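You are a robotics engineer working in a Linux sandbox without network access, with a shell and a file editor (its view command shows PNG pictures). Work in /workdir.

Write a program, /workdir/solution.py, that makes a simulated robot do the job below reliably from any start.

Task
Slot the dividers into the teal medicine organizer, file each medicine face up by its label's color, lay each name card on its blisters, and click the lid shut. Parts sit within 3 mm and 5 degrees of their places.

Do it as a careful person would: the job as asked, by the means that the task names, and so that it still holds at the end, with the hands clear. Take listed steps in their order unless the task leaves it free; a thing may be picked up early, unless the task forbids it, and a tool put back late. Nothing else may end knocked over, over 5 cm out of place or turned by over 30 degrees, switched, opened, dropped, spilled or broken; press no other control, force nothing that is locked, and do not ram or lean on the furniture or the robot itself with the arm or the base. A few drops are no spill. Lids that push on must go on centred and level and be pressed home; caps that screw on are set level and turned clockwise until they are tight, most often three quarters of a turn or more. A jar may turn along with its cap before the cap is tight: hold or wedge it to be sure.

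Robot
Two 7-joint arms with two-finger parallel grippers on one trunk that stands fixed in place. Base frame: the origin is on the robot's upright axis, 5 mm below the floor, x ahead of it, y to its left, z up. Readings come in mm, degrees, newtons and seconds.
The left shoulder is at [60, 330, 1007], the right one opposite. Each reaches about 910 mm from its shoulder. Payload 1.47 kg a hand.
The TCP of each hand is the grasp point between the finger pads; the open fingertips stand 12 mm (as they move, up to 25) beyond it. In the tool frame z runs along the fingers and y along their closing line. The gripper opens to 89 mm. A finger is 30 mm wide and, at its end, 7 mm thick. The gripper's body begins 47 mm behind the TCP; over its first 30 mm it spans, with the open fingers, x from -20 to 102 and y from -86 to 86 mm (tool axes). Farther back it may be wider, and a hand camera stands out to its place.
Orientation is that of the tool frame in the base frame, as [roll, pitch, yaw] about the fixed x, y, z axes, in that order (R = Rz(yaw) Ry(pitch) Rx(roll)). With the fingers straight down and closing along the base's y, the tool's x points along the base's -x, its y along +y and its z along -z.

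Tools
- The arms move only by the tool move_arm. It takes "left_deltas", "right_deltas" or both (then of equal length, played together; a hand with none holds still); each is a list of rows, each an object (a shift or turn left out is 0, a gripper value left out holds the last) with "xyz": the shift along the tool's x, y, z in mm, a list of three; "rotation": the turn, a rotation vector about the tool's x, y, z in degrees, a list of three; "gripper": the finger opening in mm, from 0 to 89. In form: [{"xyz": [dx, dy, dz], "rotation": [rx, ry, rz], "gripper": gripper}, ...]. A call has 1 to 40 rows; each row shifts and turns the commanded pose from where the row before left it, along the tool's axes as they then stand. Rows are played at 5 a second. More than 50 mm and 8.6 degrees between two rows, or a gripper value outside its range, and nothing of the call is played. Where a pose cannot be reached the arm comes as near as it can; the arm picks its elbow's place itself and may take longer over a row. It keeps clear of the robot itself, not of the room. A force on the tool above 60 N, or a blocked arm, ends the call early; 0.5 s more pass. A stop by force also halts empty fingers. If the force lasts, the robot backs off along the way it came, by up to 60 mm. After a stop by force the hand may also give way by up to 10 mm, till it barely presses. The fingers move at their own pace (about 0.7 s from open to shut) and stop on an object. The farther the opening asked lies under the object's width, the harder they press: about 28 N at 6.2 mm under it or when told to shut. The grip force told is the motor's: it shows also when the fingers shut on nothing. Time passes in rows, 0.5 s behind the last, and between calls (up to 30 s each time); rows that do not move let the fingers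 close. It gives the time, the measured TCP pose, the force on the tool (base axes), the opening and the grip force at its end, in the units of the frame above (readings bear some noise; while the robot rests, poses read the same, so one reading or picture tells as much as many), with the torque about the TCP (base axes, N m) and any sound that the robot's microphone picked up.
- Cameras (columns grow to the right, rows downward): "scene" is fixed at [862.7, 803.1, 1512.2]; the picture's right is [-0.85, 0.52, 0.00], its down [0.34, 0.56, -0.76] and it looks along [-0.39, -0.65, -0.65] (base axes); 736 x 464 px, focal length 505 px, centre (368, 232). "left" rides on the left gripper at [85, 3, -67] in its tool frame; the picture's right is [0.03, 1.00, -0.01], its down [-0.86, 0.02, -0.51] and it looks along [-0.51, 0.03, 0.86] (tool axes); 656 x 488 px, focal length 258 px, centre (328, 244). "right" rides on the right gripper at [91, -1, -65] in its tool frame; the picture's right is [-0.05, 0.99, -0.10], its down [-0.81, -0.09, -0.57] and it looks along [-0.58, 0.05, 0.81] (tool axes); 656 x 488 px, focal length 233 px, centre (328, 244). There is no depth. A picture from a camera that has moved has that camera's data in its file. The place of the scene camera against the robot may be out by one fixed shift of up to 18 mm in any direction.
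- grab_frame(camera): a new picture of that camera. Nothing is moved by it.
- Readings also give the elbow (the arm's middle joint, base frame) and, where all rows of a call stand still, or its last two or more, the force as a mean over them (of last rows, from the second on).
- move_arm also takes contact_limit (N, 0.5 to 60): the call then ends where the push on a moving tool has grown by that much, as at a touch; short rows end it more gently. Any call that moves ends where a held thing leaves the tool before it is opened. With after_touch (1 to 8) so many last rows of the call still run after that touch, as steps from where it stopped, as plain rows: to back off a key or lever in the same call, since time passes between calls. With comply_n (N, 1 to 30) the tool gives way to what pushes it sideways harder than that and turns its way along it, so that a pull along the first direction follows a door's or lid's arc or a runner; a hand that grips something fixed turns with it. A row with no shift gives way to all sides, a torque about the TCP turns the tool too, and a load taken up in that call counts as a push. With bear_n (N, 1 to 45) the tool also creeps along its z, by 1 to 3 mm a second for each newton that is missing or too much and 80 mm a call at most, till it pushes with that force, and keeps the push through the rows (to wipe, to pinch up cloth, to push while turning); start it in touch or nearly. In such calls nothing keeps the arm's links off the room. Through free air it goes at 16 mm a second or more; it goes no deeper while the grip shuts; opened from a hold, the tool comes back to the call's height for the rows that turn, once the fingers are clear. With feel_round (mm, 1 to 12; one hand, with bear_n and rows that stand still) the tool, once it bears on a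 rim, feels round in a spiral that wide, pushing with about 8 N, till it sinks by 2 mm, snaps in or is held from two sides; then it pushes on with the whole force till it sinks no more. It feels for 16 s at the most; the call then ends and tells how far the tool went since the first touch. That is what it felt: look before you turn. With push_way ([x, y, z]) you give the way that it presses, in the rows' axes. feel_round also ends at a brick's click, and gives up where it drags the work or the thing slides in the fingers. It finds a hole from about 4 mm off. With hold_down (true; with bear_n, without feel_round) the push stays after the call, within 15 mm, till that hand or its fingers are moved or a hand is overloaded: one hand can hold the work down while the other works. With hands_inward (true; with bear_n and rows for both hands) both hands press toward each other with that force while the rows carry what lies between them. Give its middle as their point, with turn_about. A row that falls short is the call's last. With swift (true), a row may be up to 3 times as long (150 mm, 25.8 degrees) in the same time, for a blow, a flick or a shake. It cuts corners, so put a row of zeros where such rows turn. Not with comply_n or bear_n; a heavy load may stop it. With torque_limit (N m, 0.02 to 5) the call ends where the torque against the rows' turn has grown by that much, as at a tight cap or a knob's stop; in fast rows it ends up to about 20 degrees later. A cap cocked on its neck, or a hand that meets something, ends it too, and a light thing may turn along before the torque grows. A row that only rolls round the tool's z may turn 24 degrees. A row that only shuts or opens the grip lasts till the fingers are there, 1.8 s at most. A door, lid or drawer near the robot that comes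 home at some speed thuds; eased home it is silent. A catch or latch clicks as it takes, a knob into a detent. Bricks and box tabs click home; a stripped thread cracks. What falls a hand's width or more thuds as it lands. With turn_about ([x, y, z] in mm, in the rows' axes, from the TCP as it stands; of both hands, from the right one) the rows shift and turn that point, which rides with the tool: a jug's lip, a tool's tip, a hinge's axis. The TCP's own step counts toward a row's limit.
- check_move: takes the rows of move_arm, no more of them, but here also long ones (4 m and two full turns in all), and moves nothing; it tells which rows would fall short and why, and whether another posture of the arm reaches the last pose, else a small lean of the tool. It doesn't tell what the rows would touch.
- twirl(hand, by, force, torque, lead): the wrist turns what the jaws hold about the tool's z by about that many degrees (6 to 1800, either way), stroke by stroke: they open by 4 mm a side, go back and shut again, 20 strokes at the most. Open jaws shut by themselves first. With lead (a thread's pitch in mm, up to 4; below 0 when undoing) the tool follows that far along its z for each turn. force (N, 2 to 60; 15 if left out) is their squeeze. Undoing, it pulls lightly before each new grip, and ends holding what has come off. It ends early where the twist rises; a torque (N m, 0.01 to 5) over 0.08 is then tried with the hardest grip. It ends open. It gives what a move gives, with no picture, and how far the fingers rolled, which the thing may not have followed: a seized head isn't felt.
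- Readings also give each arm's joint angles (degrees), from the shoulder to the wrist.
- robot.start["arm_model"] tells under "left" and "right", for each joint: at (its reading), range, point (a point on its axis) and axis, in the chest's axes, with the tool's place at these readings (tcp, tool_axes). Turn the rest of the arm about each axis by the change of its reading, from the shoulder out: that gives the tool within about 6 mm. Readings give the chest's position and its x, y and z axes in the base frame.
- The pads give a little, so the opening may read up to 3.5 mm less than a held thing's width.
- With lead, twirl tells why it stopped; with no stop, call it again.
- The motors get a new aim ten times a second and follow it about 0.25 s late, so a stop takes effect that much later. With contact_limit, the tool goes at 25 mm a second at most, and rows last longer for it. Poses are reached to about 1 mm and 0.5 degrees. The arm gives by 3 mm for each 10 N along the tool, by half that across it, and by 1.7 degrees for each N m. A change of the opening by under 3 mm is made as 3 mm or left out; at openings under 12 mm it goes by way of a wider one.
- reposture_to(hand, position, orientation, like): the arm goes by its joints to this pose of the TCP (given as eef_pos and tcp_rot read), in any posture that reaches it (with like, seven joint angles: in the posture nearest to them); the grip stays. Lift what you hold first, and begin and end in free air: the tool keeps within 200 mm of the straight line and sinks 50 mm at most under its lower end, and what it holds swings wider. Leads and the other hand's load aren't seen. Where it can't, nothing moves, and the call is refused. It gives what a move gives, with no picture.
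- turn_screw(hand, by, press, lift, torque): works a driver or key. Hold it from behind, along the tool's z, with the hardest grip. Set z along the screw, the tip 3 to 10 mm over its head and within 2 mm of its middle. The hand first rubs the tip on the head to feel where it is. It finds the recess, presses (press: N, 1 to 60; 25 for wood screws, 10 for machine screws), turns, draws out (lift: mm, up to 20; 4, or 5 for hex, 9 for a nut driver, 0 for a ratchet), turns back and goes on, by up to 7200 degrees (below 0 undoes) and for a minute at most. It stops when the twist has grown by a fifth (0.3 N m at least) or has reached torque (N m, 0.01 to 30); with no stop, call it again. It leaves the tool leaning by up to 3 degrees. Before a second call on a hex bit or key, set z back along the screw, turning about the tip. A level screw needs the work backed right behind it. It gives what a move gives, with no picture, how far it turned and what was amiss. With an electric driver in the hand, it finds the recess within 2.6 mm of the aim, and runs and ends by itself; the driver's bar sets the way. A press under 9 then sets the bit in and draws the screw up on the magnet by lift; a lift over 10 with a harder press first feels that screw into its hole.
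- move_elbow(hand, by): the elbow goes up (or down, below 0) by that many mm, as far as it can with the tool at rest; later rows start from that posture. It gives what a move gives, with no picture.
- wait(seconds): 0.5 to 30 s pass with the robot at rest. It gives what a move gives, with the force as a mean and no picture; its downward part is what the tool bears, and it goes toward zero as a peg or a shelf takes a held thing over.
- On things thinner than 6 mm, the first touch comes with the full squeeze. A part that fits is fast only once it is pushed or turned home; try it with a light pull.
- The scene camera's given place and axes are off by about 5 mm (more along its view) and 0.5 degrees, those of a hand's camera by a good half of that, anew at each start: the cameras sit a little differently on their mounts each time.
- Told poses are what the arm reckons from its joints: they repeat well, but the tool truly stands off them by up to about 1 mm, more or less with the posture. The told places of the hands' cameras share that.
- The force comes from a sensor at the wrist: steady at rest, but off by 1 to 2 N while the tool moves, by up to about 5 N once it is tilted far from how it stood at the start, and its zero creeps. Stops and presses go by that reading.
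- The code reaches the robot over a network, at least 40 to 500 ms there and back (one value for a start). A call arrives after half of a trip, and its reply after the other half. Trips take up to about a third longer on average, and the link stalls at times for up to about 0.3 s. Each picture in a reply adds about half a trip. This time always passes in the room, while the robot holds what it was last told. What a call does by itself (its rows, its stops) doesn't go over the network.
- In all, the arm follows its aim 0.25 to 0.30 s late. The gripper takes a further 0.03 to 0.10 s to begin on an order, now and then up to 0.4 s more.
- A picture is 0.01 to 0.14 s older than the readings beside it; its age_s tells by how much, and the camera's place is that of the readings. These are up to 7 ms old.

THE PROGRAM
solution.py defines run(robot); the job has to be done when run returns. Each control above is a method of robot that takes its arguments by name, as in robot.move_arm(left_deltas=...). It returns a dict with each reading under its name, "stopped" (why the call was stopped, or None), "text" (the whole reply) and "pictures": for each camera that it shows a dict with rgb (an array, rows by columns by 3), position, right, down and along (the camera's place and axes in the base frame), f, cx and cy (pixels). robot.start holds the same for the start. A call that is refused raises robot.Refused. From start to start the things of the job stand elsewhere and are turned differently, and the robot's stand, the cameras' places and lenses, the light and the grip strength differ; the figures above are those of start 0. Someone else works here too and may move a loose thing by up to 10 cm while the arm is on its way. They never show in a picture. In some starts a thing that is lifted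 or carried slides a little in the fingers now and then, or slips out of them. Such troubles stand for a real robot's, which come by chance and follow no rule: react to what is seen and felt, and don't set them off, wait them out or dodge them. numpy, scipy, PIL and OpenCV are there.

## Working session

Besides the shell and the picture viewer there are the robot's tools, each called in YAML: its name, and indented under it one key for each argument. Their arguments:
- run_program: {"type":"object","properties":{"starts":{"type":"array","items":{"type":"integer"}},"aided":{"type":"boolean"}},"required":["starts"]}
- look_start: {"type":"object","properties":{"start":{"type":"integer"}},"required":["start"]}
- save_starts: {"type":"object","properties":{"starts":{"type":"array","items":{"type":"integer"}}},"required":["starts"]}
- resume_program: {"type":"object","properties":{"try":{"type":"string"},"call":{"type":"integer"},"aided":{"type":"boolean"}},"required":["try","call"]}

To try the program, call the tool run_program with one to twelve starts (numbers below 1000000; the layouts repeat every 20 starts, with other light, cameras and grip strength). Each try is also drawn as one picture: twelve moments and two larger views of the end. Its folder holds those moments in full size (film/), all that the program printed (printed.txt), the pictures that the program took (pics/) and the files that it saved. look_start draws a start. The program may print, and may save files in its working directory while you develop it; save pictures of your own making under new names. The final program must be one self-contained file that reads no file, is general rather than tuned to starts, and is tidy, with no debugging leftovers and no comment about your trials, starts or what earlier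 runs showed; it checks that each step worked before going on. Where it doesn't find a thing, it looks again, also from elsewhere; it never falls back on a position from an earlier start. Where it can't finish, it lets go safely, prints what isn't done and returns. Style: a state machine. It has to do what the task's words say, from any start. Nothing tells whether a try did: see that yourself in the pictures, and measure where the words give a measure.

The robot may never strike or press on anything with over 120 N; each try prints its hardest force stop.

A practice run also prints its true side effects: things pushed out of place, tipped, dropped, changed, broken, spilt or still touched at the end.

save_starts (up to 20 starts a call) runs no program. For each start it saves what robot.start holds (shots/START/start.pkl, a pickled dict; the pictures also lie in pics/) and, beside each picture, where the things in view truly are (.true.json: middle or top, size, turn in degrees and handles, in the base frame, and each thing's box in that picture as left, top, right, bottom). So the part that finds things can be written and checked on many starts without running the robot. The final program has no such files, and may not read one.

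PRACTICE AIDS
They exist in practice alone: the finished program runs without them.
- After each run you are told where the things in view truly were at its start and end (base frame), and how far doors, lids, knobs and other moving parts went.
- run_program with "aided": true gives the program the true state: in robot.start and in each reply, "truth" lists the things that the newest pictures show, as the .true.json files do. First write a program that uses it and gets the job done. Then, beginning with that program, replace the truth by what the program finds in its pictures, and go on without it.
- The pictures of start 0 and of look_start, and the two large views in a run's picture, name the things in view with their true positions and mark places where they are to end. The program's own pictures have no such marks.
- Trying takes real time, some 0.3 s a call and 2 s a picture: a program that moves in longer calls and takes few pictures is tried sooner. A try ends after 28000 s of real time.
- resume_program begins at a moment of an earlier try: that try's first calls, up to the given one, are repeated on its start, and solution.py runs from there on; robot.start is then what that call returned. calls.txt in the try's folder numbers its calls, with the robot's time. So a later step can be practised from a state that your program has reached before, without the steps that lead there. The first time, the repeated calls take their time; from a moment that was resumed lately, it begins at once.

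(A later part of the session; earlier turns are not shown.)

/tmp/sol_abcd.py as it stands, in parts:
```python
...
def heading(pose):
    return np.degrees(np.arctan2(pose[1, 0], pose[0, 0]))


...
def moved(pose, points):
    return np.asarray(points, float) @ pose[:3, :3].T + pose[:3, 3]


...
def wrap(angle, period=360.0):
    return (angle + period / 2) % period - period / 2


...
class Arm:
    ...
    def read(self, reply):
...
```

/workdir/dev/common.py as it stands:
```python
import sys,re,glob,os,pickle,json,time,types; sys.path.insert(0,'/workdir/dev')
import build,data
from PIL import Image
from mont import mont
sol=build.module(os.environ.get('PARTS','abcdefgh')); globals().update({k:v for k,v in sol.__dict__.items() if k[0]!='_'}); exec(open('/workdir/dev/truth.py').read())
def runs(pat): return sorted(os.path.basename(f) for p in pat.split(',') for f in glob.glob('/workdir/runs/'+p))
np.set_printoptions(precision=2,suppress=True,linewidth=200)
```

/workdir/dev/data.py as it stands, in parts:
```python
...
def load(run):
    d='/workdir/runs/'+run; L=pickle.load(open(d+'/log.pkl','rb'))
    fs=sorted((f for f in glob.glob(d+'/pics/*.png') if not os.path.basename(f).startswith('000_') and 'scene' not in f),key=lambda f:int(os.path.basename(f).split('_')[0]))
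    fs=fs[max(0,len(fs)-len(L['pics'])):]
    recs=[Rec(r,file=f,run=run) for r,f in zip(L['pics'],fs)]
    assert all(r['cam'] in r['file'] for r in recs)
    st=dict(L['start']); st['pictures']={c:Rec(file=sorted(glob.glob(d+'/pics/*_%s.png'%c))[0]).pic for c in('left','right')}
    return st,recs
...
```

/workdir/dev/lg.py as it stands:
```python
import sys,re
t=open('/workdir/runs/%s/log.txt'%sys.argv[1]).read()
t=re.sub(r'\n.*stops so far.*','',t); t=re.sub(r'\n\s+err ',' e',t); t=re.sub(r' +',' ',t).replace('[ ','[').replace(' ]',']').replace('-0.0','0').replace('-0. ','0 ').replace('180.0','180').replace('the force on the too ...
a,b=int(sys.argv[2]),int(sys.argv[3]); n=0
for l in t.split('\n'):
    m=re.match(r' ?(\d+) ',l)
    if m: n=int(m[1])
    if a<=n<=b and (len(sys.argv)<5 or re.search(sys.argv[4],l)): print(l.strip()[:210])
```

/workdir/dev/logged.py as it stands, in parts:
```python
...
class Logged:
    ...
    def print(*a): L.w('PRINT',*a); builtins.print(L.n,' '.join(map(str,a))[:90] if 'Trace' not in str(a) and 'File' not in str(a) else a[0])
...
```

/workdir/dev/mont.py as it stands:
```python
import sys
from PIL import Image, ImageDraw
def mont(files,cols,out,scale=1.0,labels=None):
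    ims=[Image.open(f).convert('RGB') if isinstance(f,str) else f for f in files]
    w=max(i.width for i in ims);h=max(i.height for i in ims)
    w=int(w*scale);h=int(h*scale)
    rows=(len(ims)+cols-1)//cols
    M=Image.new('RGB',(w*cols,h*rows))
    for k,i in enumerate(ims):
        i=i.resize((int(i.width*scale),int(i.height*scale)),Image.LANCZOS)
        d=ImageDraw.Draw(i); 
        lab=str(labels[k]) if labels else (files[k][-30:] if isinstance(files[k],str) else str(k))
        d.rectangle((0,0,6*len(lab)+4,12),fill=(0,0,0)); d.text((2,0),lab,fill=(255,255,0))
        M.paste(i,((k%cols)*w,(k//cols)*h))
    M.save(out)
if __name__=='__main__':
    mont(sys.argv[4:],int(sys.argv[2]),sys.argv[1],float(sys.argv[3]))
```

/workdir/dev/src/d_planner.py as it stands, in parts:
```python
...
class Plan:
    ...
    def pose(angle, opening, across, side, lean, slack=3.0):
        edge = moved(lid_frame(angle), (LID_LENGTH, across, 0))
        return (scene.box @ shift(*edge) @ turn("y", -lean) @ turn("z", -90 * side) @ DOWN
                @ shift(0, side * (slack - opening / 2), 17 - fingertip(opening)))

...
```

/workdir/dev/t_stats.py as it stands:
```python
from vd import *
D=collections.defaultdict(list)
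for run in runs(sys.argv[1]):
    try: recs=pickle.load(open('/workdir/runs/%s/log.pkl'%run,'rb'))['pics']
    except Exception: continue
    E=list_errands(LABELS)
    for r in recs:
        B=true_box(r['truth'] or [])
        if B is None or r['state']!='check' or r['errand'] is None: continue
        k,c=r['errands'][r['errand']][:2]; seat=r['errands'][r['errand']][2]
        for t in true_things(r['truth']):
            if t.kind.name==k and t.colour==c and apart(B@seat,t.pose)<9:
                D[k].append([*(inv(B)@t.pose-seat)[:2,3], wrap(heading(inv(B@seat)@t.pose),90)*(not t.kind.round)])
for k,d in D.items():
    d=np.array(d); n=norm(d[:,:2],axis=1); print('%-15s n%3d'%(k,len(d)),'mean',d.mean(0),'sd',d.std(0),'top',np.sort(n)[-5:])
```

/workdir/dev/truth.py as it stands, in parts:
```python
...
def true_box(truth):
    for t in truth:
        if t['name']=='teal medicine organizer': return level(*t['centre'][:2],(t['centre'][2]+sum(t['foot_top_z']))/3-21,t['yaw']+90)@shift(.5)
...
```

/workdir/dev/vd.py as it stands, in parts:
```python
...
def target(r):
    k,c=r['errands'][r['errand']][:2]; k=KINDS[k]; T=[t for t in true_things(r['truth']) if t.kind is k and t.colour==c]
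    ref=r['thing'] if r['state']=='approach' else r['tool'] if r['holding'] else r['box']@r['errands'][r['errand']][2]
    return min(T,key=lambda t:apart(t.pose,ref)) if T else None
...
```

run_program:
  starts: [432,442,444,439]
  aided: true

```text
start 432: the program ran to its end; ended at 883 s after 423 calls; force stops 0; side effects: none; picture: runs/028_start432/film.png
truly, at the start (base frame, mm): teal medicine organizer middle [553.0, 94.0, 831.0], turned -82.0 degrees; white divider middle [506.0, -100.0, 833.0], turned 99.0 degrees; white divider middle [512.0, -131.0, 833.0], turned 99.0 degrees; white divider middle [517.0, -163.0, 833.0], turned 99.0 degrees; white divider middle [522.0, -195.0, 833.0], turned 99.0 degrees; cold and cough carton middle [656.0, 273.0, 822.0], turned -148.0 degrees; antacid tub middle [472.0, 398.0, 826.0], turned -178.0 degrees; lip gel pot middle [483.0, 333.0, 822.0], turned -13.0 degrees; blue blister bundle middle [643.0, 473.0, 821.0], turned 157.0 degrees; cramp relief card middle [661.0, -235.0, 825.0], turned -98.0 degrees; green blister bundle middle [579.0, 348.0, 821.0], turned -116.0 degrees; gas relief card middle [683.0, -80.0, 825.0], turned -98.0 degrees; pink blister bundle middle [552.0, 257.0, 821.0], turned -163.0 degrees; allergy relief card middle [672.0, -157.0, 825.0], turned -98.0 degrees; softgel blister middle [667.0, -554.0, 814.0], turned -91.0 degrees; teal medicine organizer lid middle [673.0, 111.0, 922.0], turned to 122.0 degrees (shut 0.0, open 122.0)
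truly, at the end (base frame, mm): teal medicine organizer middle [556.0, 95.0, 831.0], turned -82.0 degrees; white divider middle [525.0, 53.0, 832.0], turned 98.0 degrees; white divider middle [516.0, 127.0, 832.0], turned 98.0 degrees; white divider middle [598.0, 63.0, 832.0], turned -83.0 degrees; white divider middle [588.0, 137.0, 832.0], turned 98.0 degrees; cold and cough carton middle [584.0, 174.0, 826.0], turned -83.0 degrees; antacid tub middle [594.0, 100.0, 830.0], turned -174.0 degrees; lip gel pot middle [603.0, 25.0, 827.0], turned 8.0 degrees; cramp relief card middle [510.0, 164.0, 836.0], turned -82.0 degrees; green blister bundle middle [520.0, 90.0, 825.0], turned -83.0 degrees; gas relief card middle [520.0, 91.0, 836.0], turned -82.0 degrees; pink blister bundle middle [531.0, 14.0, 825.0], turned -82.0 degrees; allergy relief card middle [530.0, 16.0, 836.0], turned -82.0 degrees
truly, parts that move: teal medicine organizer lid turns from 0 (shut) to 122 (open) degrees: 122 at the start, -0 to 122 on the way, -0 at the end; scale tare button slides from 0 (shut) to 2 (open) mm: -0 at the start, -0 to -0 on the way, -0 at the end; thermometer key slides from 0 (shut) to 1 (open) mm: -0 at the start, -0 to -0 on the way, -0 at the end; print key slides from 0 (shut) to 2 (open) mm: -0 at the start, -0 to -0 on the way, -0 at the end; next name key slides from 0 (shut) to 2 (open) mm: -0 at the start, -0 to -0 on the way, -0 at the end; left drawer slides from 0 (shut) to 340 (open) mm: 0 at the start, 0 to 0 on the way, 0 at the end
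37 carry: the white divider slipped out of the fingers
193 carry: the yellow pot slipped out of the fingers
422 The organizer is filled and shut.
END n13 rec 1.9 blb 1.5 pib 1.3 yaw 1 tilt 0

start 442: the program ran to its end; ended at 635 s after 363 calls; force stops 0; side effects: none; picture: runs/028_start442/film.png
truly, at the start (base frame, mm): teal medicine organizer middle [475.0, 122.0, 842.0], turned -83.0 degrees; white divider middle [462.0, -45.0, 844.0], turned 89.0 degrees; white divider middle [461.0, -77.0, 844.0], turned 89.0 degrees; white divider middle [461.0, -109.0, 844.0], turned 89.0 degrees; white divider middle [464.0, -163.0, 839.0], turned 93.0 degrees; cold and cough carton middle [594.0, 310.0, 833.0], turned -50.0 degrees; antacid tub middle [524.0, 379.0, 837.0], turned -127.0 degrees; lip gel pot middle [431.0, 325.0, 833.0], turned -109.0 degrees; blue blister bundle middle [449.0, 452.0, 831.0], turned -35.0 degrees; cramp relief card middle [601.0, -146.0, 835.0], turned -90.0 degrees; green blister bundle middle [655.0, 490.0, 831.0], turned 179.0 degrees; gas relief card middle [601.0, 13.0, 835.0], turned -90.0 degrees; pink blister bundle middle [509.0, 286.0, 831.0], turned 46.0 degrees; allergy relief card middle [601.0, -67.0, 835.0], turned -90.0 degrees; teal medicine organizer lid middle [595.0, 137.0, 932.0], turned to 122.0 degrees (shut 0.0, open 122.0); divider holder middle [461.0, -93.0, 828.0], turned -91.0 degrees
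truly, at the end (base frame, mm): teal medicine organizer middle [476.0, 123.0, 842.0], turned -84.0 degrees; white divider middle [435.0, 157.0, 843.0], turned 96.0 degrees; white divider middle [517.0, 90.0, 843.0], turned 96.0 degrees; white divider middle [509.0, 164.0, 843.0], turned 97.0 degrees; white divider middle [444.0, 82.0, 843.0], turned 96.0 degrees; cold and cough carton middle [505.0, 203.0, 837.0], turned -83.0 degrees; antacid tub middle [513.0, 128.0, 841.0], turned -122.0 degrees; lip gel pot middle [521.0, 53.0, 837.0], turned -113.0 degrees; blue blister bundle middle [431.0, 194.0, 835.0], turned -84.0 degrees; cramp relief card middle [431.0, 195.0, 847.0], turned -84.0 degrees; green blister bundle middle [440.0, 120.0, 835.0], turned 97.0 degrees; gas relief card middle [440.0, 121.0, 847.0], turned -84.0 degrees; pink blister bundle middle [448.0, 44.0, 835.0], turned 97.0 degrees; allergy relief card middle [448.0, 44.0, 847.0], turned -84.0 degrees; softgel blister middle [572.0, -505.0, 824.0], turned -98.0 degrees; softgel blister middle [638.0, -458.0, 824.0], turned -93.0 degrees
truly, parts that move: teal medicine organizer lid turns from 0 (shut) to 122 (open) degrees: 122 at the start, 0 to 122 on the way, -0 at the end; scale tare button slides from 0 (shut) to 2 (open) mm: -0 at the start, -0 to -0 on the way, -0 at the end; thermometer key slides from 0 (shut) to 1 (open) mm: -0 at the start, -0 to -0 on the way, -0 at the end; next name key slides from 0 (shut) to 2 (open) mm: -0 at the start, -0 to -0 on the way, -0 at the end; print key slides from 0 (shut) to 2 (open) mm: -0 at the start, -0 to -0 on the way, -0 at the end; printer power key slides from 0 (shut) to 2 (open) mm: -0 at the start, -0 to -0 on the way, -0 at the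 end; left drawer slides from 0 (shut) to 340 (open) mm: 0 at the start, 0 to 0 on the way, 0 at the end
93 approach: the white divider is not where it was
362 The organizer is filled and shut.
END n13 grn 1.8 bln 1.4 blb 1.1 yaw 1 tilt 0

start 444: the program ran to its end; ended at 564 s after 339 calls; force stops 0; side effects: none; picture: runs/028_start444/film.png
truly, at the start (base frame, mm): teal medicine organizer middle [419.0, 71.0, 847.0], turned -91.0 degrees; white divider middle [368.0, -128.0, 844.0], turned 93.0 degrees; white divider middle [352.0, -179.0, 849.0], turned 96.0 degrees; white divider middle [356.0, -211.0, 849.0], turned 96.0 degrees; white divider middle [359.0, -243.0, 849.0], turned 96.0 degrees; cold and cough carton middle [566.0, 210.0, 838.0], turned -94.0 degrees; antacid tub middle [505.0, 416.0, 842.0], turned 99.0 degrees; lip gel pot middle [382.0, 253.0, 838.0], turned -84.0 degrees; blue blister bundle middle [437.0, 320.0, 837.0], turned 35.0 degrees; cramp relief card middle [446.0, -271.0, 841.0], turned -101.0 degrees; green blister bundle middle [533.0, 302.0, 837.0], turned -11.0 degrees; gas relief card middle [478.0, -104.0, 841.0], turned -101.0 degrees; pink blister bundle middle [443.0, 237.0, 837.0], turned -144.0 degrees; allergy relief card middle [462.0, -188.0, 841.0], turned -101.0 degrees; teal medicine organizer lid middle [539.0, 68.0, 938.0], turned to 122.0 degrees (shut 0.0, open 122.0); divider holder middle [354.0, -195.0, 834.0], turned -84.0 degrees
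truly, at the end (base frame, mm): teal medicine organizer middle [420.0, 71.0, 847.0], turned -91.0 degrees; white divider middle [458.0, 108.0, 848.0], turned 88.0 degrees; white divider middle [383.0, 34.0, 848.0], turned 88.0 degrees; white divider middle [385.0, 110.0, 848.0], turned 88.0 degrees; white divider middle [456.0, 32.0, 848.0], turned -92.0 degrees; cold and cough carton middle [459.0, 146.0, 842.0], turned -91.0 degrees; antacid tub middle [457.0, 70.0, 846.0], turned -176.0 degrees; lip gel pot middle [454.0, -5.0, 843.0], turned -54.0 degrees; blue blister bundle middle [385.0, 148.0, 841.0], turned 89.0 degrees; cramp relief card middle [386.0, 147.0, 852.0], turned -92.0 degrees; green blister bundle middle [383.0, 72.0, 841.0], turned -91.0 degrees; gas relief card middle [383.0, 72.0, 852.0], turned -91.0 degrees; pink blister bundle middle [382.0, -3.0, 841.0], turned -91.0 degrees; allergy relief card middle [382.0, -4.0, 852.0], turned -91.0 degrees; softgel blister middle [499.0, -567.0, 830.0], turned -20.0 degrees; digital thermometer middle [508.0, -391.0, 832.0], turned -59.0 degrees
truly, parts that move: teal medicine organizer lid turns from 0 (shut) to 122 (open) degrees: 122 at the start, -0 to 122 on the way, -0 at the end; scale tare button slides from 0 (shut) to 2 (open) mm: -0 at the start, -0 to -0 on the way, -0 at the end; next name key slides from 0 (shut) to 2 (open) mm: -0 at the start, -0 to -0 on the way, -0 at the end; printer power key slides from 0 (shut) to 2 (open) mm: -0 at the start, -0 to -0 on the way, -0 at the end; left drawer slides from 0 (shut) to 340 (open) mm: 0 at the start, 0 to 0 on the way, 0 at the end; thermometer key slides from 0 (shut) to 1 (open) mm: -0 at the start, -0 to -0 on the way, -0 at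 the end
168 carry: the purple tub slipped out of the fingers
338 The organizer is filled and shut.
END n13 yep 1.9 blb 1.0 pib 0.9 yaw 1 tilt 0

start 439: the program ran to its end; ended at 628 s after 354 calls; force stops 0; side effects: none; picture: runs/028_start439/film.png
truly, at the start (base frame, mm): teal medicine organizer middle [436.0, 56.0, 847.0], turned -90.0 degrees; white divider middle [431.0, -143.0, 849.0], turned 81.0 degrees; white divider middle [426.0, -175.0, 849.0], turned 81.0 degrees; white divider middle [421.0, -207.0, 849.0], turned 81.0 degrees; white divider middle [416.0, -238.0, 849.0], turned 81.0 degrees; cold and cough carton middle [378.0, 314.0, 838.0], turned -82.0 degrees; antacid tub middle [516.0, 337.0, 842.0], turned -6.0 degrees; lip gel pot middle [526.0, 269.0, 838.0], turned -85.0 degrees; blue blister bundle middle [416.0, 465.0, 836.0], turned 81.0 degrees; cramp relief card middle [610.0, -257.0, 839.0], turned -76.0 degrees; green blister bundle middle [603.0, 422.0, 836.0], turned -109.0 degrees; gas relief card middle [567.0, -87.0, 839.0], turned -76.0 degrees; pink blister bundle middle [389.0, 232.0, 836.0], turned -173.0 degrees; allergy relief card middle [588.0, -172.0, 839.0], turned -76.0 degrees; divider holder middle [424.0, -191.0, 833.0], turned -99.0 degrees; teal medicine organizer lid middle [556.0, 56.0, 937.0], turned to 122.0 degrees (shut 0.0, open 122.0)
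truly, at the end (base frame, mm): teal medicine organizer middle [440.0, 57.0, 847.0], turned -91.0 degrees; white divider middle [477.0, 19.0, 848.0], turned 89.0 degrees; white divider middle [477.0, 94.0, 848.0], turned 89.0 degrees; white divider middle [404.0, 94.0, 848.0], turned 89.0 degrees; white divider middle [403.0, 20.0, 848.0], turned 90.0 degrees; cold and cough carton middle [476.0, 131.0, 842.0], turned -90.0 degrees; antacid tub middle [477.0, 57.0, 846.0], turned 11.0 degrees; lip gel pot middle [476.0, -20.0, 842.0], turned -82.0 degrees; blue blister bundle middle [404.0, 133.0, 840.0], turned 90.0 degrees; cramp relief card middle [404.0, 131.0, 851.0], turned -91.0 degrees; green blister bundle middle [403.0, 58.0, 840.0], turned -90.0 degrees; gas relief card middle [404.0, 59.0, 851.0], turned -91.0 degrees; pink blister bundle middle [403.0, -17.0, 840.0], turned -90.0 degrees; allergy relief card middle [404.0, -18.0, 851.0], turned -90.0 degrees; softgel blister middle [633.0, -531.0, 829.0], turned -9.0 degrees; divider holder middle [424.0, -191.0, 833.0], turned -98.0 degrees
truly, parts that move: teal medicine organizer lid turns from 0 (shut) to 122 (open) degrees: 122 at the start, -0 to 122 on the way, -0 at the end; scale tare button slides from 0 (shut) to 2 (open) mm: -0 at the start, -0 to -0 on the way, -0 at the end; left drawer slides from 0 (shut) to 340 (open) mm: 0 at the start, 0 to 0 on the way, 0 at the end; print key slides from 0 (shut) to 2 (open) mm: -0 at the start, -0 to -0 on the way, -0 at the end; thermometer key slides from 0 (shut) to 1 (open) mm: -0 at the start, -0 to -0 on the way, -0 at the end; next name key slides from 0 (shut) to 2 (open) mm: -0 at the start, -0 to -0 on the way, -0 at the end; printer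 power key slides from 0 (shut) to 2 (open) mm: -0 at the start, -0 to -0 on the way, -0 at the end
197 check: the purple tub is off its place
203 grasp: the hand met something on its way to the purple tub
353 The organizer is filled and shut.
END n13 rec 2.6 bln 2.3 pin 1.5 yaw 1 tilt 0
```

View /workdir/runs/028_start432/film.png

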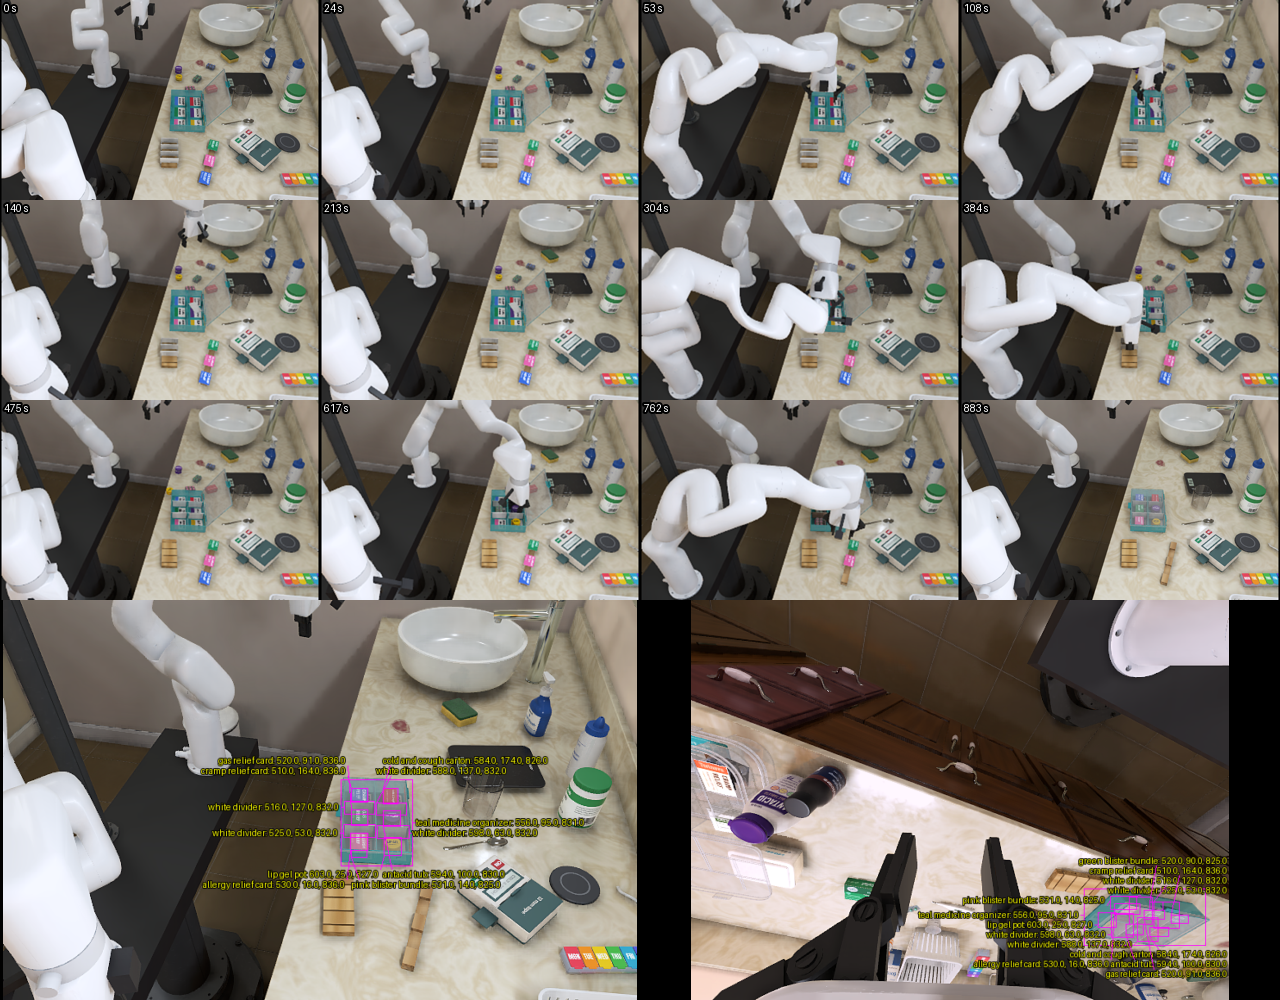

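```bash
cd /workdir/dev && cat > track.py <<'E'
"""track.py RUN name lo hi : true poses of a thing (box frame) at each picture"""
from vd import *
run,name,lo,hi=sys.argv[1],sys.argv[2],int(sys.argv[3]),int(sys.argv[4])
st,recs=load(run); last=None; B=None
for r in recs:
    if r['truth']:
        b=true_box(r['truth']); B=B if b is None else b
    if lo<=r['n']<=hi and r['truth']:
        s=' '.join('%s y%d t%d'%(np.round(moved(inv(B),t['centre']),1),wrap(t['yaw']-heading(B)),t['tilt']) for t in r['truth'] if name in t['name'])
        if s and s!=last: print(r['n'],r['state'],s,'| box',np.round(B[:3,3]),round(heading(B))); last=s
E
cat > L <<'E'
#!/bin/bash
python3 /workdir/dev/lg.py "$@" | sed 's/ el [0-9]* j.*tw [0-9]*//; s/ e\[.*//' | cut -c1-160
E
chmod +x L; ./L 028_start439 186 230 | grep -v "pic"; python3 track.py 028_start439 tub 180 240
```

```text
186 332.3 l n2 515.9 337.1 864.7 | -180 0.0 -135.4 | F 0.0 0.4 0.3 | g 36.0 o 37.5 17.8
187 333.8 l n4 515.7 337.0 926.1 | -180 -0.1 -135.4 | F -0.1 0.1 -0.1 | g o 37.5 17.4
-- carry
188 336.3 l n9 474.3 55.2 930.1 | 179.9 0.2 -135.3 | F 0.1 0.4 -0.2 | g o 37.5 17.4
BOX 0.94 285 moved 0.4 E [-0.1 -0.2 0.1] -0.2
-- place
190 337.8 l n2 474.9 56.0 918.1 | -180 0.2 -135.1 | F 0.1 0.2 -0.3 | g o 37.5 17.8
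191 340.7 l n11 473.0 55.4 869.9 | -179.9 -0.2 -135.1 | F 0.2 0.4 -0.2 | g o 37.5 17.5 cont=4
193 342.4 l n2 473.1 55.5 870.2 | -179.9 -0.2 -135.1 | F 0.2 0.5 0.0 | g 41.0 o 40.5 0.1
194 344.2 l n5 473.2 56.0 931.7 | -179.9 -0.2 -135.1 | F 0.0 -0.1 -0.2 | g o 40.8 0.0
-- check
196 345.8 l n3 469.9 123.7 956.9 | -179.9 -0.2 -135.0 | F 0.0 0.1 0.0 | g o 40.5 0.2
BOX 0.91 640 moved 0.3 E [0.1 -0.1 0.] -0.2
CHK tub 0.66 2 off 3.0 0.0 E [0.5 -0.1 0.] 0.0
PRINT check: the purple tub is off its place
-- approach purple tub cost 25 lean 0
198 351.0 l n8 517.0 104.0 955.0 | -180 0.0 179.7 | F -0.3 0.3 0.0 | g 50.0 o 49.5 0.0
200 352.6 l n3 470.8 54.9 930.7 | -180 0.0 179.8 | F -0.2 0.3 0.0 | g 50.0 o 49.5 0.1
BOX 0.93 745 moved 0.2 E [0. 0.1 -0.1] -0.3
FIT tub 0.61 2 off 3.1 0.0 E [0.3 -0.1 -0.1] 0.0
-- grasp
202 356.6 l n12 471.7 54.7 880.7 | -180 0.0 179.8 | F 0.3 0.2 0.5 | g o 49.5 0.1 cont=4 STOP row 12 (left hand): force; the commanded pose now lies on the row's
203 357.8 l n2 471.6 54.4 880.7 | -180 0.0 179.8 | F -0.1 0.1 0.6 | g o 49.5 0.2 cont=4 STOP row 2 (left hand): force; the commanded pose now lies on the row's 
PRINT grasp: the hand met something on its way to the purple tub
-- let_go
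204 361.1 l n13 471.7 55.1 941.9 | -180 0.0 179.8 | F 0.1 0.3 0.1 | g o 49.5 0.0 cont=12
-- search
205 363.4 l n8 438.0 86.2 976.7 | -179.7 0.0 -132.6 | F 0.0 0.4 0.1 | g 89.0 o 88.5 0.1
BOX 0.92 494 moved 0.3 E [0.2 0.2 0.1] -0.2
207 365.8 l n6 398.1 255.7 1006.8 | 179.7 -0.1 -132.4 | F 0.1 -0.1 -0.1 | g 89.0 o 88.5 0.2
209 368.0 l n6 569.5 316.7 1006.5 | 179.9 0.3 -141.4 | F 0.2 0.1 0.1 | g 89.0 o 88.5 0.2
211 371.9 l n14 458.3 386.3 1006.3 | 179.9 -0.1 -52.4 | F 0.0 0.3 0.2 | g 89.0 o 88.5 0.1
213 373.9 l n5 529.2 245.8 1006.0 | 179.7 0.2 -29.8 | F -0.1 0.2 -0.1 | g 89.0 o 88.5 0.1
215 375.9 l n5 417.6 146.6 975.6 | -179.6 -0.3 -57.3 | F 0.4 0.4 0.3 | g 89.0 o 88.5 0.0
217 379.3 l n11 300.6 539.9 1087.1 | -180 0.3 11.2 | F 0.2 0.0 0.2 | g o 88.5 0.0
218 386.6 r n33 436.6 26.3 975.2 | -179.7 -0.1 143.5 | F 0.0 -0.8 -0.4 | g 89.0 o 88.8 0.0
BOX 0.89 449 moved 0.9 E [-0.4 0.5 -0.5] -0.3
220 389.0 r n6 394.6 -142.9 1005.3 | 179.5 0.1 148.9 | F 0.2 -0.4 -0.4 | g 89.0 o 88.8 0.1
222 391.3 r n6 567.0 -203.7 1005.6 | -179.6 0.0 154.1 | F 0.0 -0.3 -0.3 | g 89.0 o 88.8 0.0
224 395.0 r n13 454.9 -273.7 1005.1 | 179.6 -0.3 68.2 | F 0.3 -0.4 -0.1 | g 89.0 o 88.8 0.1
226 397.2 r n5 526.5 -133.8 1005.2 | -179.7 0.5 42.8 | F -0.3 -0.7 -0.3 | g 89.0 o 88.8 0.1
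228 399.2 r n5 416.2 -33.7 974.6 | 179.7 -0.2 69.9 | F 0.1 -0.6 -0.2 | g 89.0 o 88.8 0.1
-- approach purple tub cost 27 lean 0
230 414.0 r n14 298.5 -539.6 1086.1 | 179.8 0.2 -11.4 | F 0.3 -0.3 -0.4 | g o 88.8 0.0
181 approach [ 78.5 281.   16. ] y-6 t0 | box [438.  56. 826.] 0
189 carry [36.5 -1.  82. ] y-6 t0 | box [438.  56. 826.] 0
192 place [35.5 -1.  21. ] y-6 t0 | box [438.  56. 826.] 0
195 check [33.5 -1.  20. ] y-6 t0 | box [438.  56. 826.] 0
```

```bash
cd /workdir/dev && python3 - <<'E'
import glob,re,numpy as np,collections
D=collections.defaultdict(list); seq=[]
for f in glob.glob('../runs/02[78]_*/log.txt'):
    L=open(f).read().split('\n'); st='';k=0;prev=None
    for i,l in enumerate(L):
        if l.startswith('--'): st=l.split()[1];k=0
        if l.startswith('      err'):
            e=[float(x) for x in re.findall(r'-?\d+\.\d*',l)]; m=L[i-1]; k+=1
            if 'STOP' not in m and st in('place','grasp','carry','check') and k<4 and 'TEXT' not in m:
                D[st,k].append(e+(prev or [0]*6))
            prev=e
for k,v in sorted(D.items()):
    v=np.array(v); r=np.hypot(v[:,0],v[:,1]); print(k,len(v),v[:,:6].mean(0).round(2),v[:,:6].std(0).round(2),np.percentile(r,[50,90,99]).round(1),'corr prev',[round(np.corrcoef(v[:,i],v[:,6+i])[0,1],2) for i in range(3)] if len(v)>5 else '')
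E
python3 t_stats.py '027_*,028_*'
```

```text
('carry', 1) 186 [-0.08 -0.07  0.1   0.03 -0.01  0.01] [0.68 0.7  0.84 0.19 0.19 0.19] [0.7 1.5 2.3] corr prev [np.float64(-0.08), np.float64(-0.19), np.float64(-0.37)]
('check', 1) 178 [-0.04  0.02  0.33 -0.    0.03  0.01] [0.47 0.46 0.49 0.1  0.08 0.08] [0.6 1.  1.3] corr prev [np.float64(-0.55), np.float64(-0.32), np.float64(-0.47)]
('grasp', 1) 187 [-0.16  0.03  0.18 -0.03  0.01 -0.02] [0.43 0.51 0.44 0.18 0.18 0.2 ] [0.6 1.  1.4] corr prev [np.float64(-0.43), np.float64(-0.55), np.float64(-0.53)]
('grasp', 2) 187 [-0.03 -0.   -0.03  0.    0.03 -0.01] [0.41 0.42 0.43 0.19 0.18 0.2 ] [0.5 0.8 1.3] corr prev [np.float64(-0.42), np.float64(-0.44), np.float64(-0.17)]
('grasp', 3) 181 [ 0.09  0.02 -0.05 -0.    0.01  0.  ] [0.51 0.47 0.43 0.09 0.09 0.04] [0.6 1.  1.5] corr prev [np.float64(-0.31), np.float64(-0.29), np.float64(-0.27)]
('place', 1) 186 [-0.02 -0.   -0.02 -0.   -0.03 -0.01] [0.47 0.46 0.46 0.18 0.17 0.19] [0.5 1.  1.3] corr prev [np.float64(-0.33), np.float64(-0.33), np.float64(-0.27)]
('place', 2) 172 [ 0.02  0.04 -0.24 -0.01 -0.01  0.01] [0.42 0.41 0.5  0.21 0.19 0.21] [0.5 0.9 1.1] corr prev [np.float64(-0.39), np.float64(-0.41), np.float64(-0.34)]
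('place', 3) 177 [-0.03 -0.01 -0.2  -0.   -0.   -0.01] [0.45 0.42 0.48 0.08 0.07 0.06] [0.5 0.9 1.2] corr prev [np.float64(-0.17), np.float64(-0.18), np.float64(-0.21)]
divider         n128 mean [ 0.13  0.01 -0.05] sd [0.55 0.58 0.45] top [1.3  1.39 1.39 1.56 1.56]
pot             n 32 mean [0.37 0.23 0.  ] sd [1.13 0.83 0.  ] top [2.07 2.3  2.3  2.48 2.48]
blister bundle  n 96 mean [0.07 0.16 0.08] sd [0.85 0.75 0.45] top [1.84 2.01 2.01 2.19 2.19]
tub             n 34 mean [-0.14  0.02  0.  ] sd [0.95 0.79 0.  ] top [1.5  1.54 1.54 3.35 3.35]
carton          n 32 mean [-0.14 -0.14 -0.06] sd [0.59 0.9  0.56] top [1.61 1.74 1.74 2.3  2.3 ]
name card       n 34 mean [0.23 0.18 0.18] sd [0.81 1.01 0.51] top [1.82 2.04 2.04 2.05 2.05]
```

```bash
cd /workdir/dev && cat > t_rel.py <<'E'
from vd import *
D=collections.defaultdict(list)
for run in runs(sys.argv[1]):
    try: st,recs=load(run)
    except Exception: continue
    for a,b in zip(recs,recs[1:]):
        if a['state']=='place' and b['state']=='check' and a['truth'] and b['truth']:
            t,u=target(a),target(b); A,B=true_box(a['truth']),true_box(b['truth'])
            if t is None or u is None or A is None or B is None: continue
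            seat=a['errands'][a['errand']][2][:3,3]; p,q=moved(inv(A),t.pose[:3,3])-seat,moved(inv(B),u.pose[:3,3])-seat
            R=a['tool'][:3,:3].T@A[:3,:3]
            inhand=moved(inv(a['tool']),t.pose[:3,3])-inv(a['hold'])[:3,3]
            D[t.kind.name].append([*R@p,*R@(q-p),*inhand,*(R@p-inhand),norm(q[:2])])
for k,v in D.items():
    v=np.array(v); print(k,len(v))
    for i,n in enumerate(('held off seat','release move','in hand','tool off')): print('   %-14s'%n,v[:,3*i:3*i+3].mean(0),v[:,3*i:3*i+3].std(0),np.sort(np.hypot(v[:,3*i],v[:,3*i+1]))[-4:])
E
python3 t_rel.py '027_*,028_*'; sed -n 1,330p src/d_planner.py
```

```text
divider 64
   held off seat  [-0.02 -0.09 -0.5 ] [0.54 0.54 0.7 ] [1.3  1.39 1.39 1.66]
   release move   [-0.04  0.03  0.51] [0.32 0.3  0.73] [1.   1.   1.   1.42]
   in hand        [-0.5  -0.07  0.03] [0.8  0.56 1.09] [2.21 2.29 2.61 2.64]
   tool off       [ 0.48 -0.02 -0.53] [0.77 0.6  0.93] [2.   2.44 2.51 2.68]
pot 16
   held off seat  [-0.47 -0.32 -0.21] [0.98 0.94 0.43] [1.62 2.07 2.29 2.48]
   release move   [ 0.02 -0.    0.16] [0.06 0.   0.45] [0.   0.   0.01 0.26]
   in hand        [-0.06 -0.16  0.46] [0.64 0.43 0.85] [1.02 1.02 1.36 1.48]
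   tool off       [-0.41 -0.17 -0.67] [0.97 0.95 0.81] [1.75 1.81 2.   3.16]
blister bundle 48
   held off seat  [-0.05 -0.09 -0.23] [0.8  0.8  0.39] [1.73 1.76 1.83 2.01]
   release move   [-0.   -0.    0.28] [0.28 0.3  0.34] [1.   1.   1.41 1.42]
   in hand        [ 0.12 -0.09  0.04] [0.74 0.55 0.48] [1.36 1.39 1.61 1.65]
   tool off       [-0.16  0.   -0.27] [0.61 0.91 0.46] [1.82 1.95 2.08 2.1 ]
tub 17
   held off seat  [-0.09  0.12 -0.59] [0.7  0.65 0.48] [1.28 1.5  1.54 1.57]
   release move   [0.16 0.01 0.59] [0.44 0.49 0.48] [1. 1. 1. 2.]
   in hand        [ 0.33 -0.01  0.33] [0.66 0.52 2.27] [1.08 1.13 1.14 2.28]
   tool off       [-0.42  0.13 -0.91] [0.84 0.64 2.12] [1.37 1.39 1.47 2.38]
carton 16
   held off seat  [-0.38  0.13 -1.32] [0.75 0.63 0.82] [1.43 1.61 1.65 1.72]
   release move   [ 0.05 -0.26  1.28] [0.31 0.77 0.79] [1.03 1.14 1.42 2.31]
   in hand        [ 0.02 -0.17 -0.19] [0.52 0.71 0.55] [1.18 1.28 1.43 1.66]
   tool off       [-0.4   0.3  -1.13] [0.8  0.71 0.71] [1.43 1.59 1.94 2.  ]
name card 17
   held off seat  [-0.47  0.06 -0.29] [0.85 0.79 0.7 ] [1.63 1.93 2.05 2.05]
   release move   [ 0.15 -0.13  0.48] [0.57 0.29 0.45] [1.   1.   1.41 1.53]
   in hand        [-0.13  0.2  -0.28] [0.78 0.59 0.9 ] [1.32 1.46 1.55 1.67]
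   tool off       [-0.33 -0.14 -0.  ] [1.05 0.91 0.67] [1.81 1.87 2.24 2.26]
# --------------------------------------------------------------------------
# Planning
# --------------------------------------------------------------------------

STANDOFF = 62.0     # how far before a thing or a seat the hand stops to look
GIVE = 2.0          # by which the loose organizer yields to the sloping backs of the fingers

# With their costs: squarely like the label, tipped a little away from the lid, or crosswise.
SEATINGS = (0, np.eye(4)), (8, shift(z=1) @ turn("x", 4)), (45, turn("z", 90))


@dataclass(eq=False)
class Grip:
    """How one hand holds a thing."""
    cost: float
    arm: Arm
    hold: np.ndarray    # the tool's pose in the thing's frame
    width: float        # of the thing between the fingers
    opening: float      # of the fingers on their way to it
    flat: bool = False  # by the edges of something that lies flat


@dataclass
class Plan:
    """How a thing gets to its seat: in one hand, or changing hands at meeting poses."""
    cost: float
    grips: tuple
    seat: np.ndarray
    meetings: tuple = ()


def cheapest(options):
    """The cheapest of some grips or plans; None if none is possible."""
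    return min((option for option in options if option and option.cost < np.inf),
               key=lambda option: option.cost, default=None)


def backed_off(tool, distance=STANDOFF):
    return tool @ shift(z=-distance)


def raised(tool, distance=STANDOFF):
    return shift(z=distance) @ tool


def release_opening(width):
    return max(14.0, width + 3.0)


def holds(kind, offsets=(0, -9, 9)):
    """Ways to hold a kind, leaning about the closing line, with their costs; cheapest first."""
    options = []
    for (rank, bite), lean, offset in itertools.product(
            enumerate(kind.bites), range(-40, 41, 5), (0,) if kind.round else offsets):
        pivot = min(bite - 1, 10)
        corner = 0 if bite > 1 else 15 * np.sign(lean)
        hold = (shift(offset, 0, kind.size[2] / 2 - bite + pivot) @ turn("y", lean) @ DOWN
                @ shift(corner, 0, pivot - fingertip(kind.size[1])))
        options.append((5 * rank + abs(lean) / 5 + (lean / 15) ** 2 + (abs(offset) + abs(corner)) / 2,
                        hold))
    return sorted(options, key=lambda option: option[0])


def aspects(kind):
    """A kind as other kinds, in other frames: one for each side and way to grip it from there."""
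    for order, side in itertools.product(itertools.permutations(range(3)), (1, -1)):
        frame = np.eye(4)[:, [*order, 3]]
        frame[:3, 2] *= side
        frame[:3, 0] = np.cross(frame[:3, 1], frame[:3, 2])
        length, width, height = np.take(kind.size, order)
        if width < 75:
            yield replace(kind, size=(length, width, height), round=False,
                          bites=(15, 9) if height > 5 else (1,)), frame


def crowding(gap, ample):
    """The cost of passing something with so small a gap."""
    return np.inf if gap < 0.2 else 30 * max(0, 1 - gap / ample) ** 2


def room(way, opening, obstacles, inside):
    """The gap that the hand has at some poses, inside the organizer or out of it."""
    hand = way[:, None] @ gripper_blocks(opening)
    gap = clearance(hand, obstacles)
    if inside and gap > -GIVE:
        gap = min(gap + GIVE, clearance(hand[:, PADS], obstacles) - 1)
    return gap


def exposure(tool, scene):
    """The cost of a low camera beyond the work, where things are not measured."""
    camera = moved(inv(scene.box) @ tool, (110, 0, -60))
    beyond = camera[0] - max(HALF_DEPTH, moved(inv(scene.box), tool[:3, 3])[0] + 20)
    return max(0, beyond) / 20 * np.clip((150 - camera[2]) / 60, 0, 2)


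def rate_pick(arm, thing, hold, width, scene, obstacles, bound=np.inf):
    """The grip that takes a thing with a hold, unless it costs more than the bound."""
    tool, best = thing.pose @ hold, None
    way = np.array([backed_off(tool, distance) for distance in np.linspace(0, STANDOFF, 4)])
    cost = (max(arm.strain(way[0]), arm.strain(way[-1])) + exposure(tool, scene)
            + sum(60 for other in scene.shunned if apart(tool, other) < 12 and askew(tool, other) < 18))
    inside = scene.contains(thing.pose)
    margins = {10: 0, 6: 1} if thing.fallen else {18: 0, 12: 1, 7: 2}
    for margin, extra in (margins | ({3.5: 15} if inside else {})).items():
        if cost + extra < bound and tilt(tool @ DOWN) < 52:
            gap = room(way, width + margin, obstacles, inside)
            if cost + extra + crowding(gap, 7) < bound:
                bound = cost + extra + crowding(gap, 7)
                best = Grip(bound, arm, hold, width, width + margin)
    return best


def rate_places(arm, errand, hold, scene, obstacles):
    """The seat turned each way round in which a hold can set the thing down, with the cost."""
    opening = release_opening(errand.kind.size[1])
    seatings = SEATINGS[:1] if errand.kind is DIVIDER or errand.kind.round else SEATINGS
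    for (cost, seating), angle in itertools.product(seatings, errand.kind.spins):
        seat = errand.seat @ seating @ turn("z", angle)
        way = np.array([raised(scene.box @ seat @ hold, d) for d in np.linspace(0, STANDOFF, 4)])
        cost += max(arm.strain(way[0]), arm.strain(way[-1]))
        if cost < np.inf:
            cost += crowding(room(way, opening, obstacles, True), 7)
        if cost < np.inf:
            yield cost, seat


def plan_transfer(arms, thing, errand, scene):
    """The best way for one hand to take a thing to its seat, or None."""
    kind, obstacles = thing.kind, scene.obstacles(but=thing)
    best = Plan(np.inf, (), errand.seat)
    for (cost, hold), arm in itertools.product(holds(kind), arms):
        cost += norm(thing.pose[:3, 3] - arm.shoulder) / 100
        places = list(rate_places(arm, errand, hold, scene, obstacles)) if cost < best.cost else []
        bound = max((best.cost - cost - place_cost for place_cost, _ in places), default=0)
        for angle in kind.spins if bound > 0 else ():
            grip = rate_pick(arm, thing, turn("z", angle) @ hold, kind.size[1], scene, obstacles, bound)
            for place_cost, seat in places if grip else ():
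                seat = seat @ turn("z", -angle)
                swing = abs(heading(inv(thing.pose) @ scene.box @ seat)) / (15 if kind is CARD else 120)
                best = cheapest([best, Plan(cost + grip.cost + place_cost + swing, (grip,), seat)]) or best
    return cheapest([best])


def find_meeting(giver, taker, scene, obstacles):
    """A pose of the thing in free air at which each hand leans to its own side, or None."""
    left, right = (-grip.hold[:3, 2] for grip in sorted((giver, taker), key=lambda g: -g.arm.side))
    across = unit(left - right)
    up = unit(left + right + 0.001 * np.cross(across, giver.hold[:3, 0]))
    axes = np.eye(4)
    axes[:3, :3] = np.cross(across, up), across, up
    best = 30, None
    for y, yaw, pitch in itertools.product((-170, 0, 170), (0, -25, 25), (0, -25, 25)):
        pose = level(*moved(scene.box, (-35, y, 150)), yaw) @ turn("y", pitch) @ axes
        cost = (abs(yaw) + abs(pitch)) / 10 + abs(pose[1, 3]) / 40
        for grip, distance in itertools.product((giver, taker), (0, STANDOFF)):
            tool = backed_off(pose @ grip.hold, distance)
            cost += grip.arm.strain(tool)
            if cost < best[0]:
                cost += crowding(clearance(tool @ gripper_blocks(grip.opening), obstacles), 20)
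        if cost < best[0]:
            best = cost, pose
    return best[1]


def first_grips(arms, thing, scene, obstacles):
    """Every way to take a thing as it lies, cheapest first."""
    grips = []
    for arm, (aspect, frame) in itertools.product(arms, aspects(thing.kind)):
        end = max(aspect.size[0] / 2 - 11, 9)
        options = holds(aspect, (0, -end, end)) if (thing.pose @ frame)[2, 2] > 0.35 else ()
        for (cost, hold), angle in itertools.product(options, (0, 180)):
            grip = rate_pick(arm, thing, frame @ turn("z", angle) @ hold, aspect.size[1], scene, obstacles)
            if grip:
                flat = aspect.size[2] < 5
                grips.append(replace(grip, cost=grip.cost + cost * (1 + 2 * flat) + 15 * flat, flat=flat))
    return sorted(grips, key=lambda grip: grip.cost)


def middle_grips(arm, kind):
    """Ways to hold a thing squarely from any side while the other hand changes its grip."""
    return [Grip(cost, arm, frame @ turn("z", angle) @ hold, aspect.size[1], aspect.size[1] + 16)
            for aspect, frame in aspects(kind) if aspect.size[2] > 5
            for cost, hold in holds(aspect)[:1] for angle in (0, 180)]


def last_grips(arms, errand, scene, obstacles):
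    """Ways to hold a thing for setting it down, each with its seat, cheapest first."""
    kind, options = errand.kind, []
    for arm, (cost, hold) in itertools.product(arms, holds(kind)):
        places = rate_places(arm, errand, hold, scene, obstacles)
        place_cost, seat = min(places, key=lambda place: place[0], default=(np.inf, None))
        for angle in range(0, 360, 90 if kind.round else 180) if place_cost < np.inf else ():
            grip = Grip(cost + place_cost, arm, turn("z", angle) @ hold, kind.size[1], kind.size[1] + 16)
            options.append((grip, seat @ turn("z", -angle)))
    return sorted(options, key=lambda option: option[0].cost)


def plan_handover(arms, thing, errand, scene):
    """A way to take a thing as it lies and pass it from hand to hand, once or twice; or None."""
    @functools.cache
    def meeting(*grips):
        hands = [np.concatenate([backed_off(grip.hold, distance) @ gripper_blocks(grip.opening)
                                 for distance in (0, 25)]) for grip in grips]
        return find_meeting(*grips, scene, obstacles) if clearance(*hands, enough=3) > 2 else None

    obstacles = scene.obstacles(but=thing)
    firsts, lasts = first_grips(arms, thing, scene, obstacles), last_grips(arms, errand, scene, obstacles)
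    middles = [grip for arm in arms for grip in middle_grips(arm, thing.kind)]
    chains = [((first, last), seat) for first in firsts[:120] for last, seat in lasts[:80]]
    chains += [((first, middle, last), seat)
               for first in firsts[:30] for middle in middles for last, seat in lasts[:20]]
    plans = [Plan(sum(30 + grip.cost for grip in grips) - 30, grips, seat) for grips, seat in chains
             if all(giver.arm is not taker.arm for giver, taker in itertools.pairwise(grips))]
    for plan in sorted(plans, key=lambda plan: plan.cost):
        if all(meeting(*pair) is not None for pair in itertools.pairwise(plan.grips)):
            return replace(plan, meetings=tuple(meeting(*pair) for pair in itertools.pairwise(plan.grips)))
    return None


def plan_errand(arms, thing, errand, scene):
    plan = plan_transfer(arms, thing, errand, scene)
    if plan and plan.cost < 80:
        return plan
    return cheapest([plan, plan_handover(arms, thing, errand, scene)])


def plan_drag(arms, thing, scene):
    """An arm and two poses for sliding a flat thing with the fingertips to where there is room."""
    (frame, size), obstacles = thing.kind.broadside, scene.obstacles(but=thing)
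    x, y, z = thing.pose[:3, 3]
    start, plate = level(x, y, scene.counter + 8, heading(thing.pose @ frame)), np.diag([*size / 2, 1])
    pinches = [turn("z", angle) @ backed_off(DOWN, fingertip(width + 7)) @ gripper_blocks(width + 7)[:8]
               for angle, width in ((90, size[0]), (0, size[1]))]
    ends = []
    for slide in itertools.product(range(-32, 33, 8), range(-32, 33, 8), (0,), (0, -25, 25)):
        way = np.array([start @ level(*np.multiply(slide, part)) for part in (0.5, 1)])
        if way[1, 0, 3] >= min(x, scene.box[0, 3] - 50) and clearance(way @ plate, obstacles) > -1:
            gap = max(clearance(way[1] @ pinch, obstacles, enough=8) for pinch in pinches)
            ends.append((abs(norm(slide) - 15) / 5 - 3 * gap, way[1]))
    best = np.inf, None, None
    for (cost, end), arm, yaw in itertools.product(sorted(ends, key=lambda end: end[0])[:12],
                                                   arms, range(0, 360, 30)):
        tools = np.array([level(*pose[:2, 3], max(z, scene.counter + 4) + fingertip(0), heading(pose) + yaw)
                          @ DOWN for pose in (start, end)])
        cost += (max(map(arm.strain, [*tools, raised(tools[0])])) + apart(arm.pose, start) / 200
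                 + crowding(clearance(tools[:, None] @ gripper_blocks(0), obstacles), 6))
        if cost < best[0]:
            best = cost, arm, tools
    if best[1] is None:
        raise Setback(f"the fallen {thing.kind.name} cannot be got at")
    return best[1:]


def plan_route(arm, target, movers, scene, obstacles):
    """Poses that take the hand to the target, round the lid and the last joint's dead zone."""
    ends = arm.stance, arm.stance_of(target)
    wanted = min(8, *(clearance(pose @ movers, obstacles) - 1 for pose in (arm.pose, target)))

    def detours(stance):
        outward = np.sign(moved(inv(scene.box), stance[:3])[1])
        for x, y, z in ((0, 0, 0), (0, 0, 30), (-60, 0, 0), (0, 60, 0), (-70, 60, 30),
                        (-130, 20, 0), (-30, 0, 120), (-200, 40, 20), (-60, 110, 60)):
            yield np.array([*scene.box[:3, :3] @ (x, outward * y, z), 0, 0, 0])

    best = -np.inf, None
    for leave, arrive in sorted(itertools.product(*map(detours, ends)),
                                key=lambda pair: norm(pair[0]) + norm(pair[1])):
        corners = ends[0], ends[0] + leave, ends[1] + arrive, ends[1]
        path = []
        for a, b in zip(corners, corners[1:]):
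            yaw = arm.azimuth(b) - arm.azimuth(a) + arm.side * (b[3] - a[3])
            count = int(np.ceil(max(norm(b[:3] - a[:3]) / 44, norm((yaw, *(b - a)[4:])) / 7.2)))
            path += [arm.pose_at(stance) for stance in np.linspace(a, b, count + 1)[1:]]
        path = path or [target]
        if all(160 < arm.posture(pose)[0] < arm.REACH + 2 for pose in path):
            gap = clearance(np.array(path)[:, None] @ movers, obstacles)
            if gap >= wanted:
                return path
            best = max(best, (gap, path), key=lambda option: option[0])
    if best[0] < 1:
        raise Setback(f"the {arm.name} hand finds no clear way")
    return best[1]


def plan_swing(arms, scene):
    """An arm and its poses for taking the lid's edge between the fingers and leading it down.

    The poses are: over the edge, astride it, with the lid nearly upright, the same with
    the fingers narrowed to a loose cage, and from there along the lid's arc.
    """
    def pose(angle, opening, across, side, lean, slack=3.0):
        edge = moved(lid_frame(angle), (LID_LENGTH, across, 0))
        return (scene.box @ shift(*edge) @ turn("y", -lean) @ turn("z", -90 * side) @ DOWN
                @ shift(0, side * (slack - opening / 2), 17 - fingertip(opening)))

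    best = np.inf, None, None
    upright = min(scene.lid, 104)
    for arm, across, side, lean in itertools.product(arms, (-85, -45, 45, 85), (-1, 1), range(0, 30, 5)):
        astride = pose(scene.lid, 80, across, side, lean, slack=13)
        poses = [backed_off(astride, 36), astride, pose(upright, 80, across, side, lean),
                 pose(upright, 24, across, side, lean)]
        poses += [pose(angle, 24, across, side, np.interp(angle, (15, 85), (35, lean)),
                       np.interp(angle, (60, 100), (18, 3)))
                  for angle in np.linspace(upright, 14, 16)[1:]]
        cost = max(map(arm.strain, poses)) + lean + abs(across) / 40 \
            + abs(arm.posture(astride)[1] - arm.stance[3]) / 90 + apart(arm.pose, astride) / 200
        if cost < best[0]:
            best = cost, arm, poses
    if best[1] is None:
        raise Setback("the lid's edge is out of reach")
    return best[1:]
```

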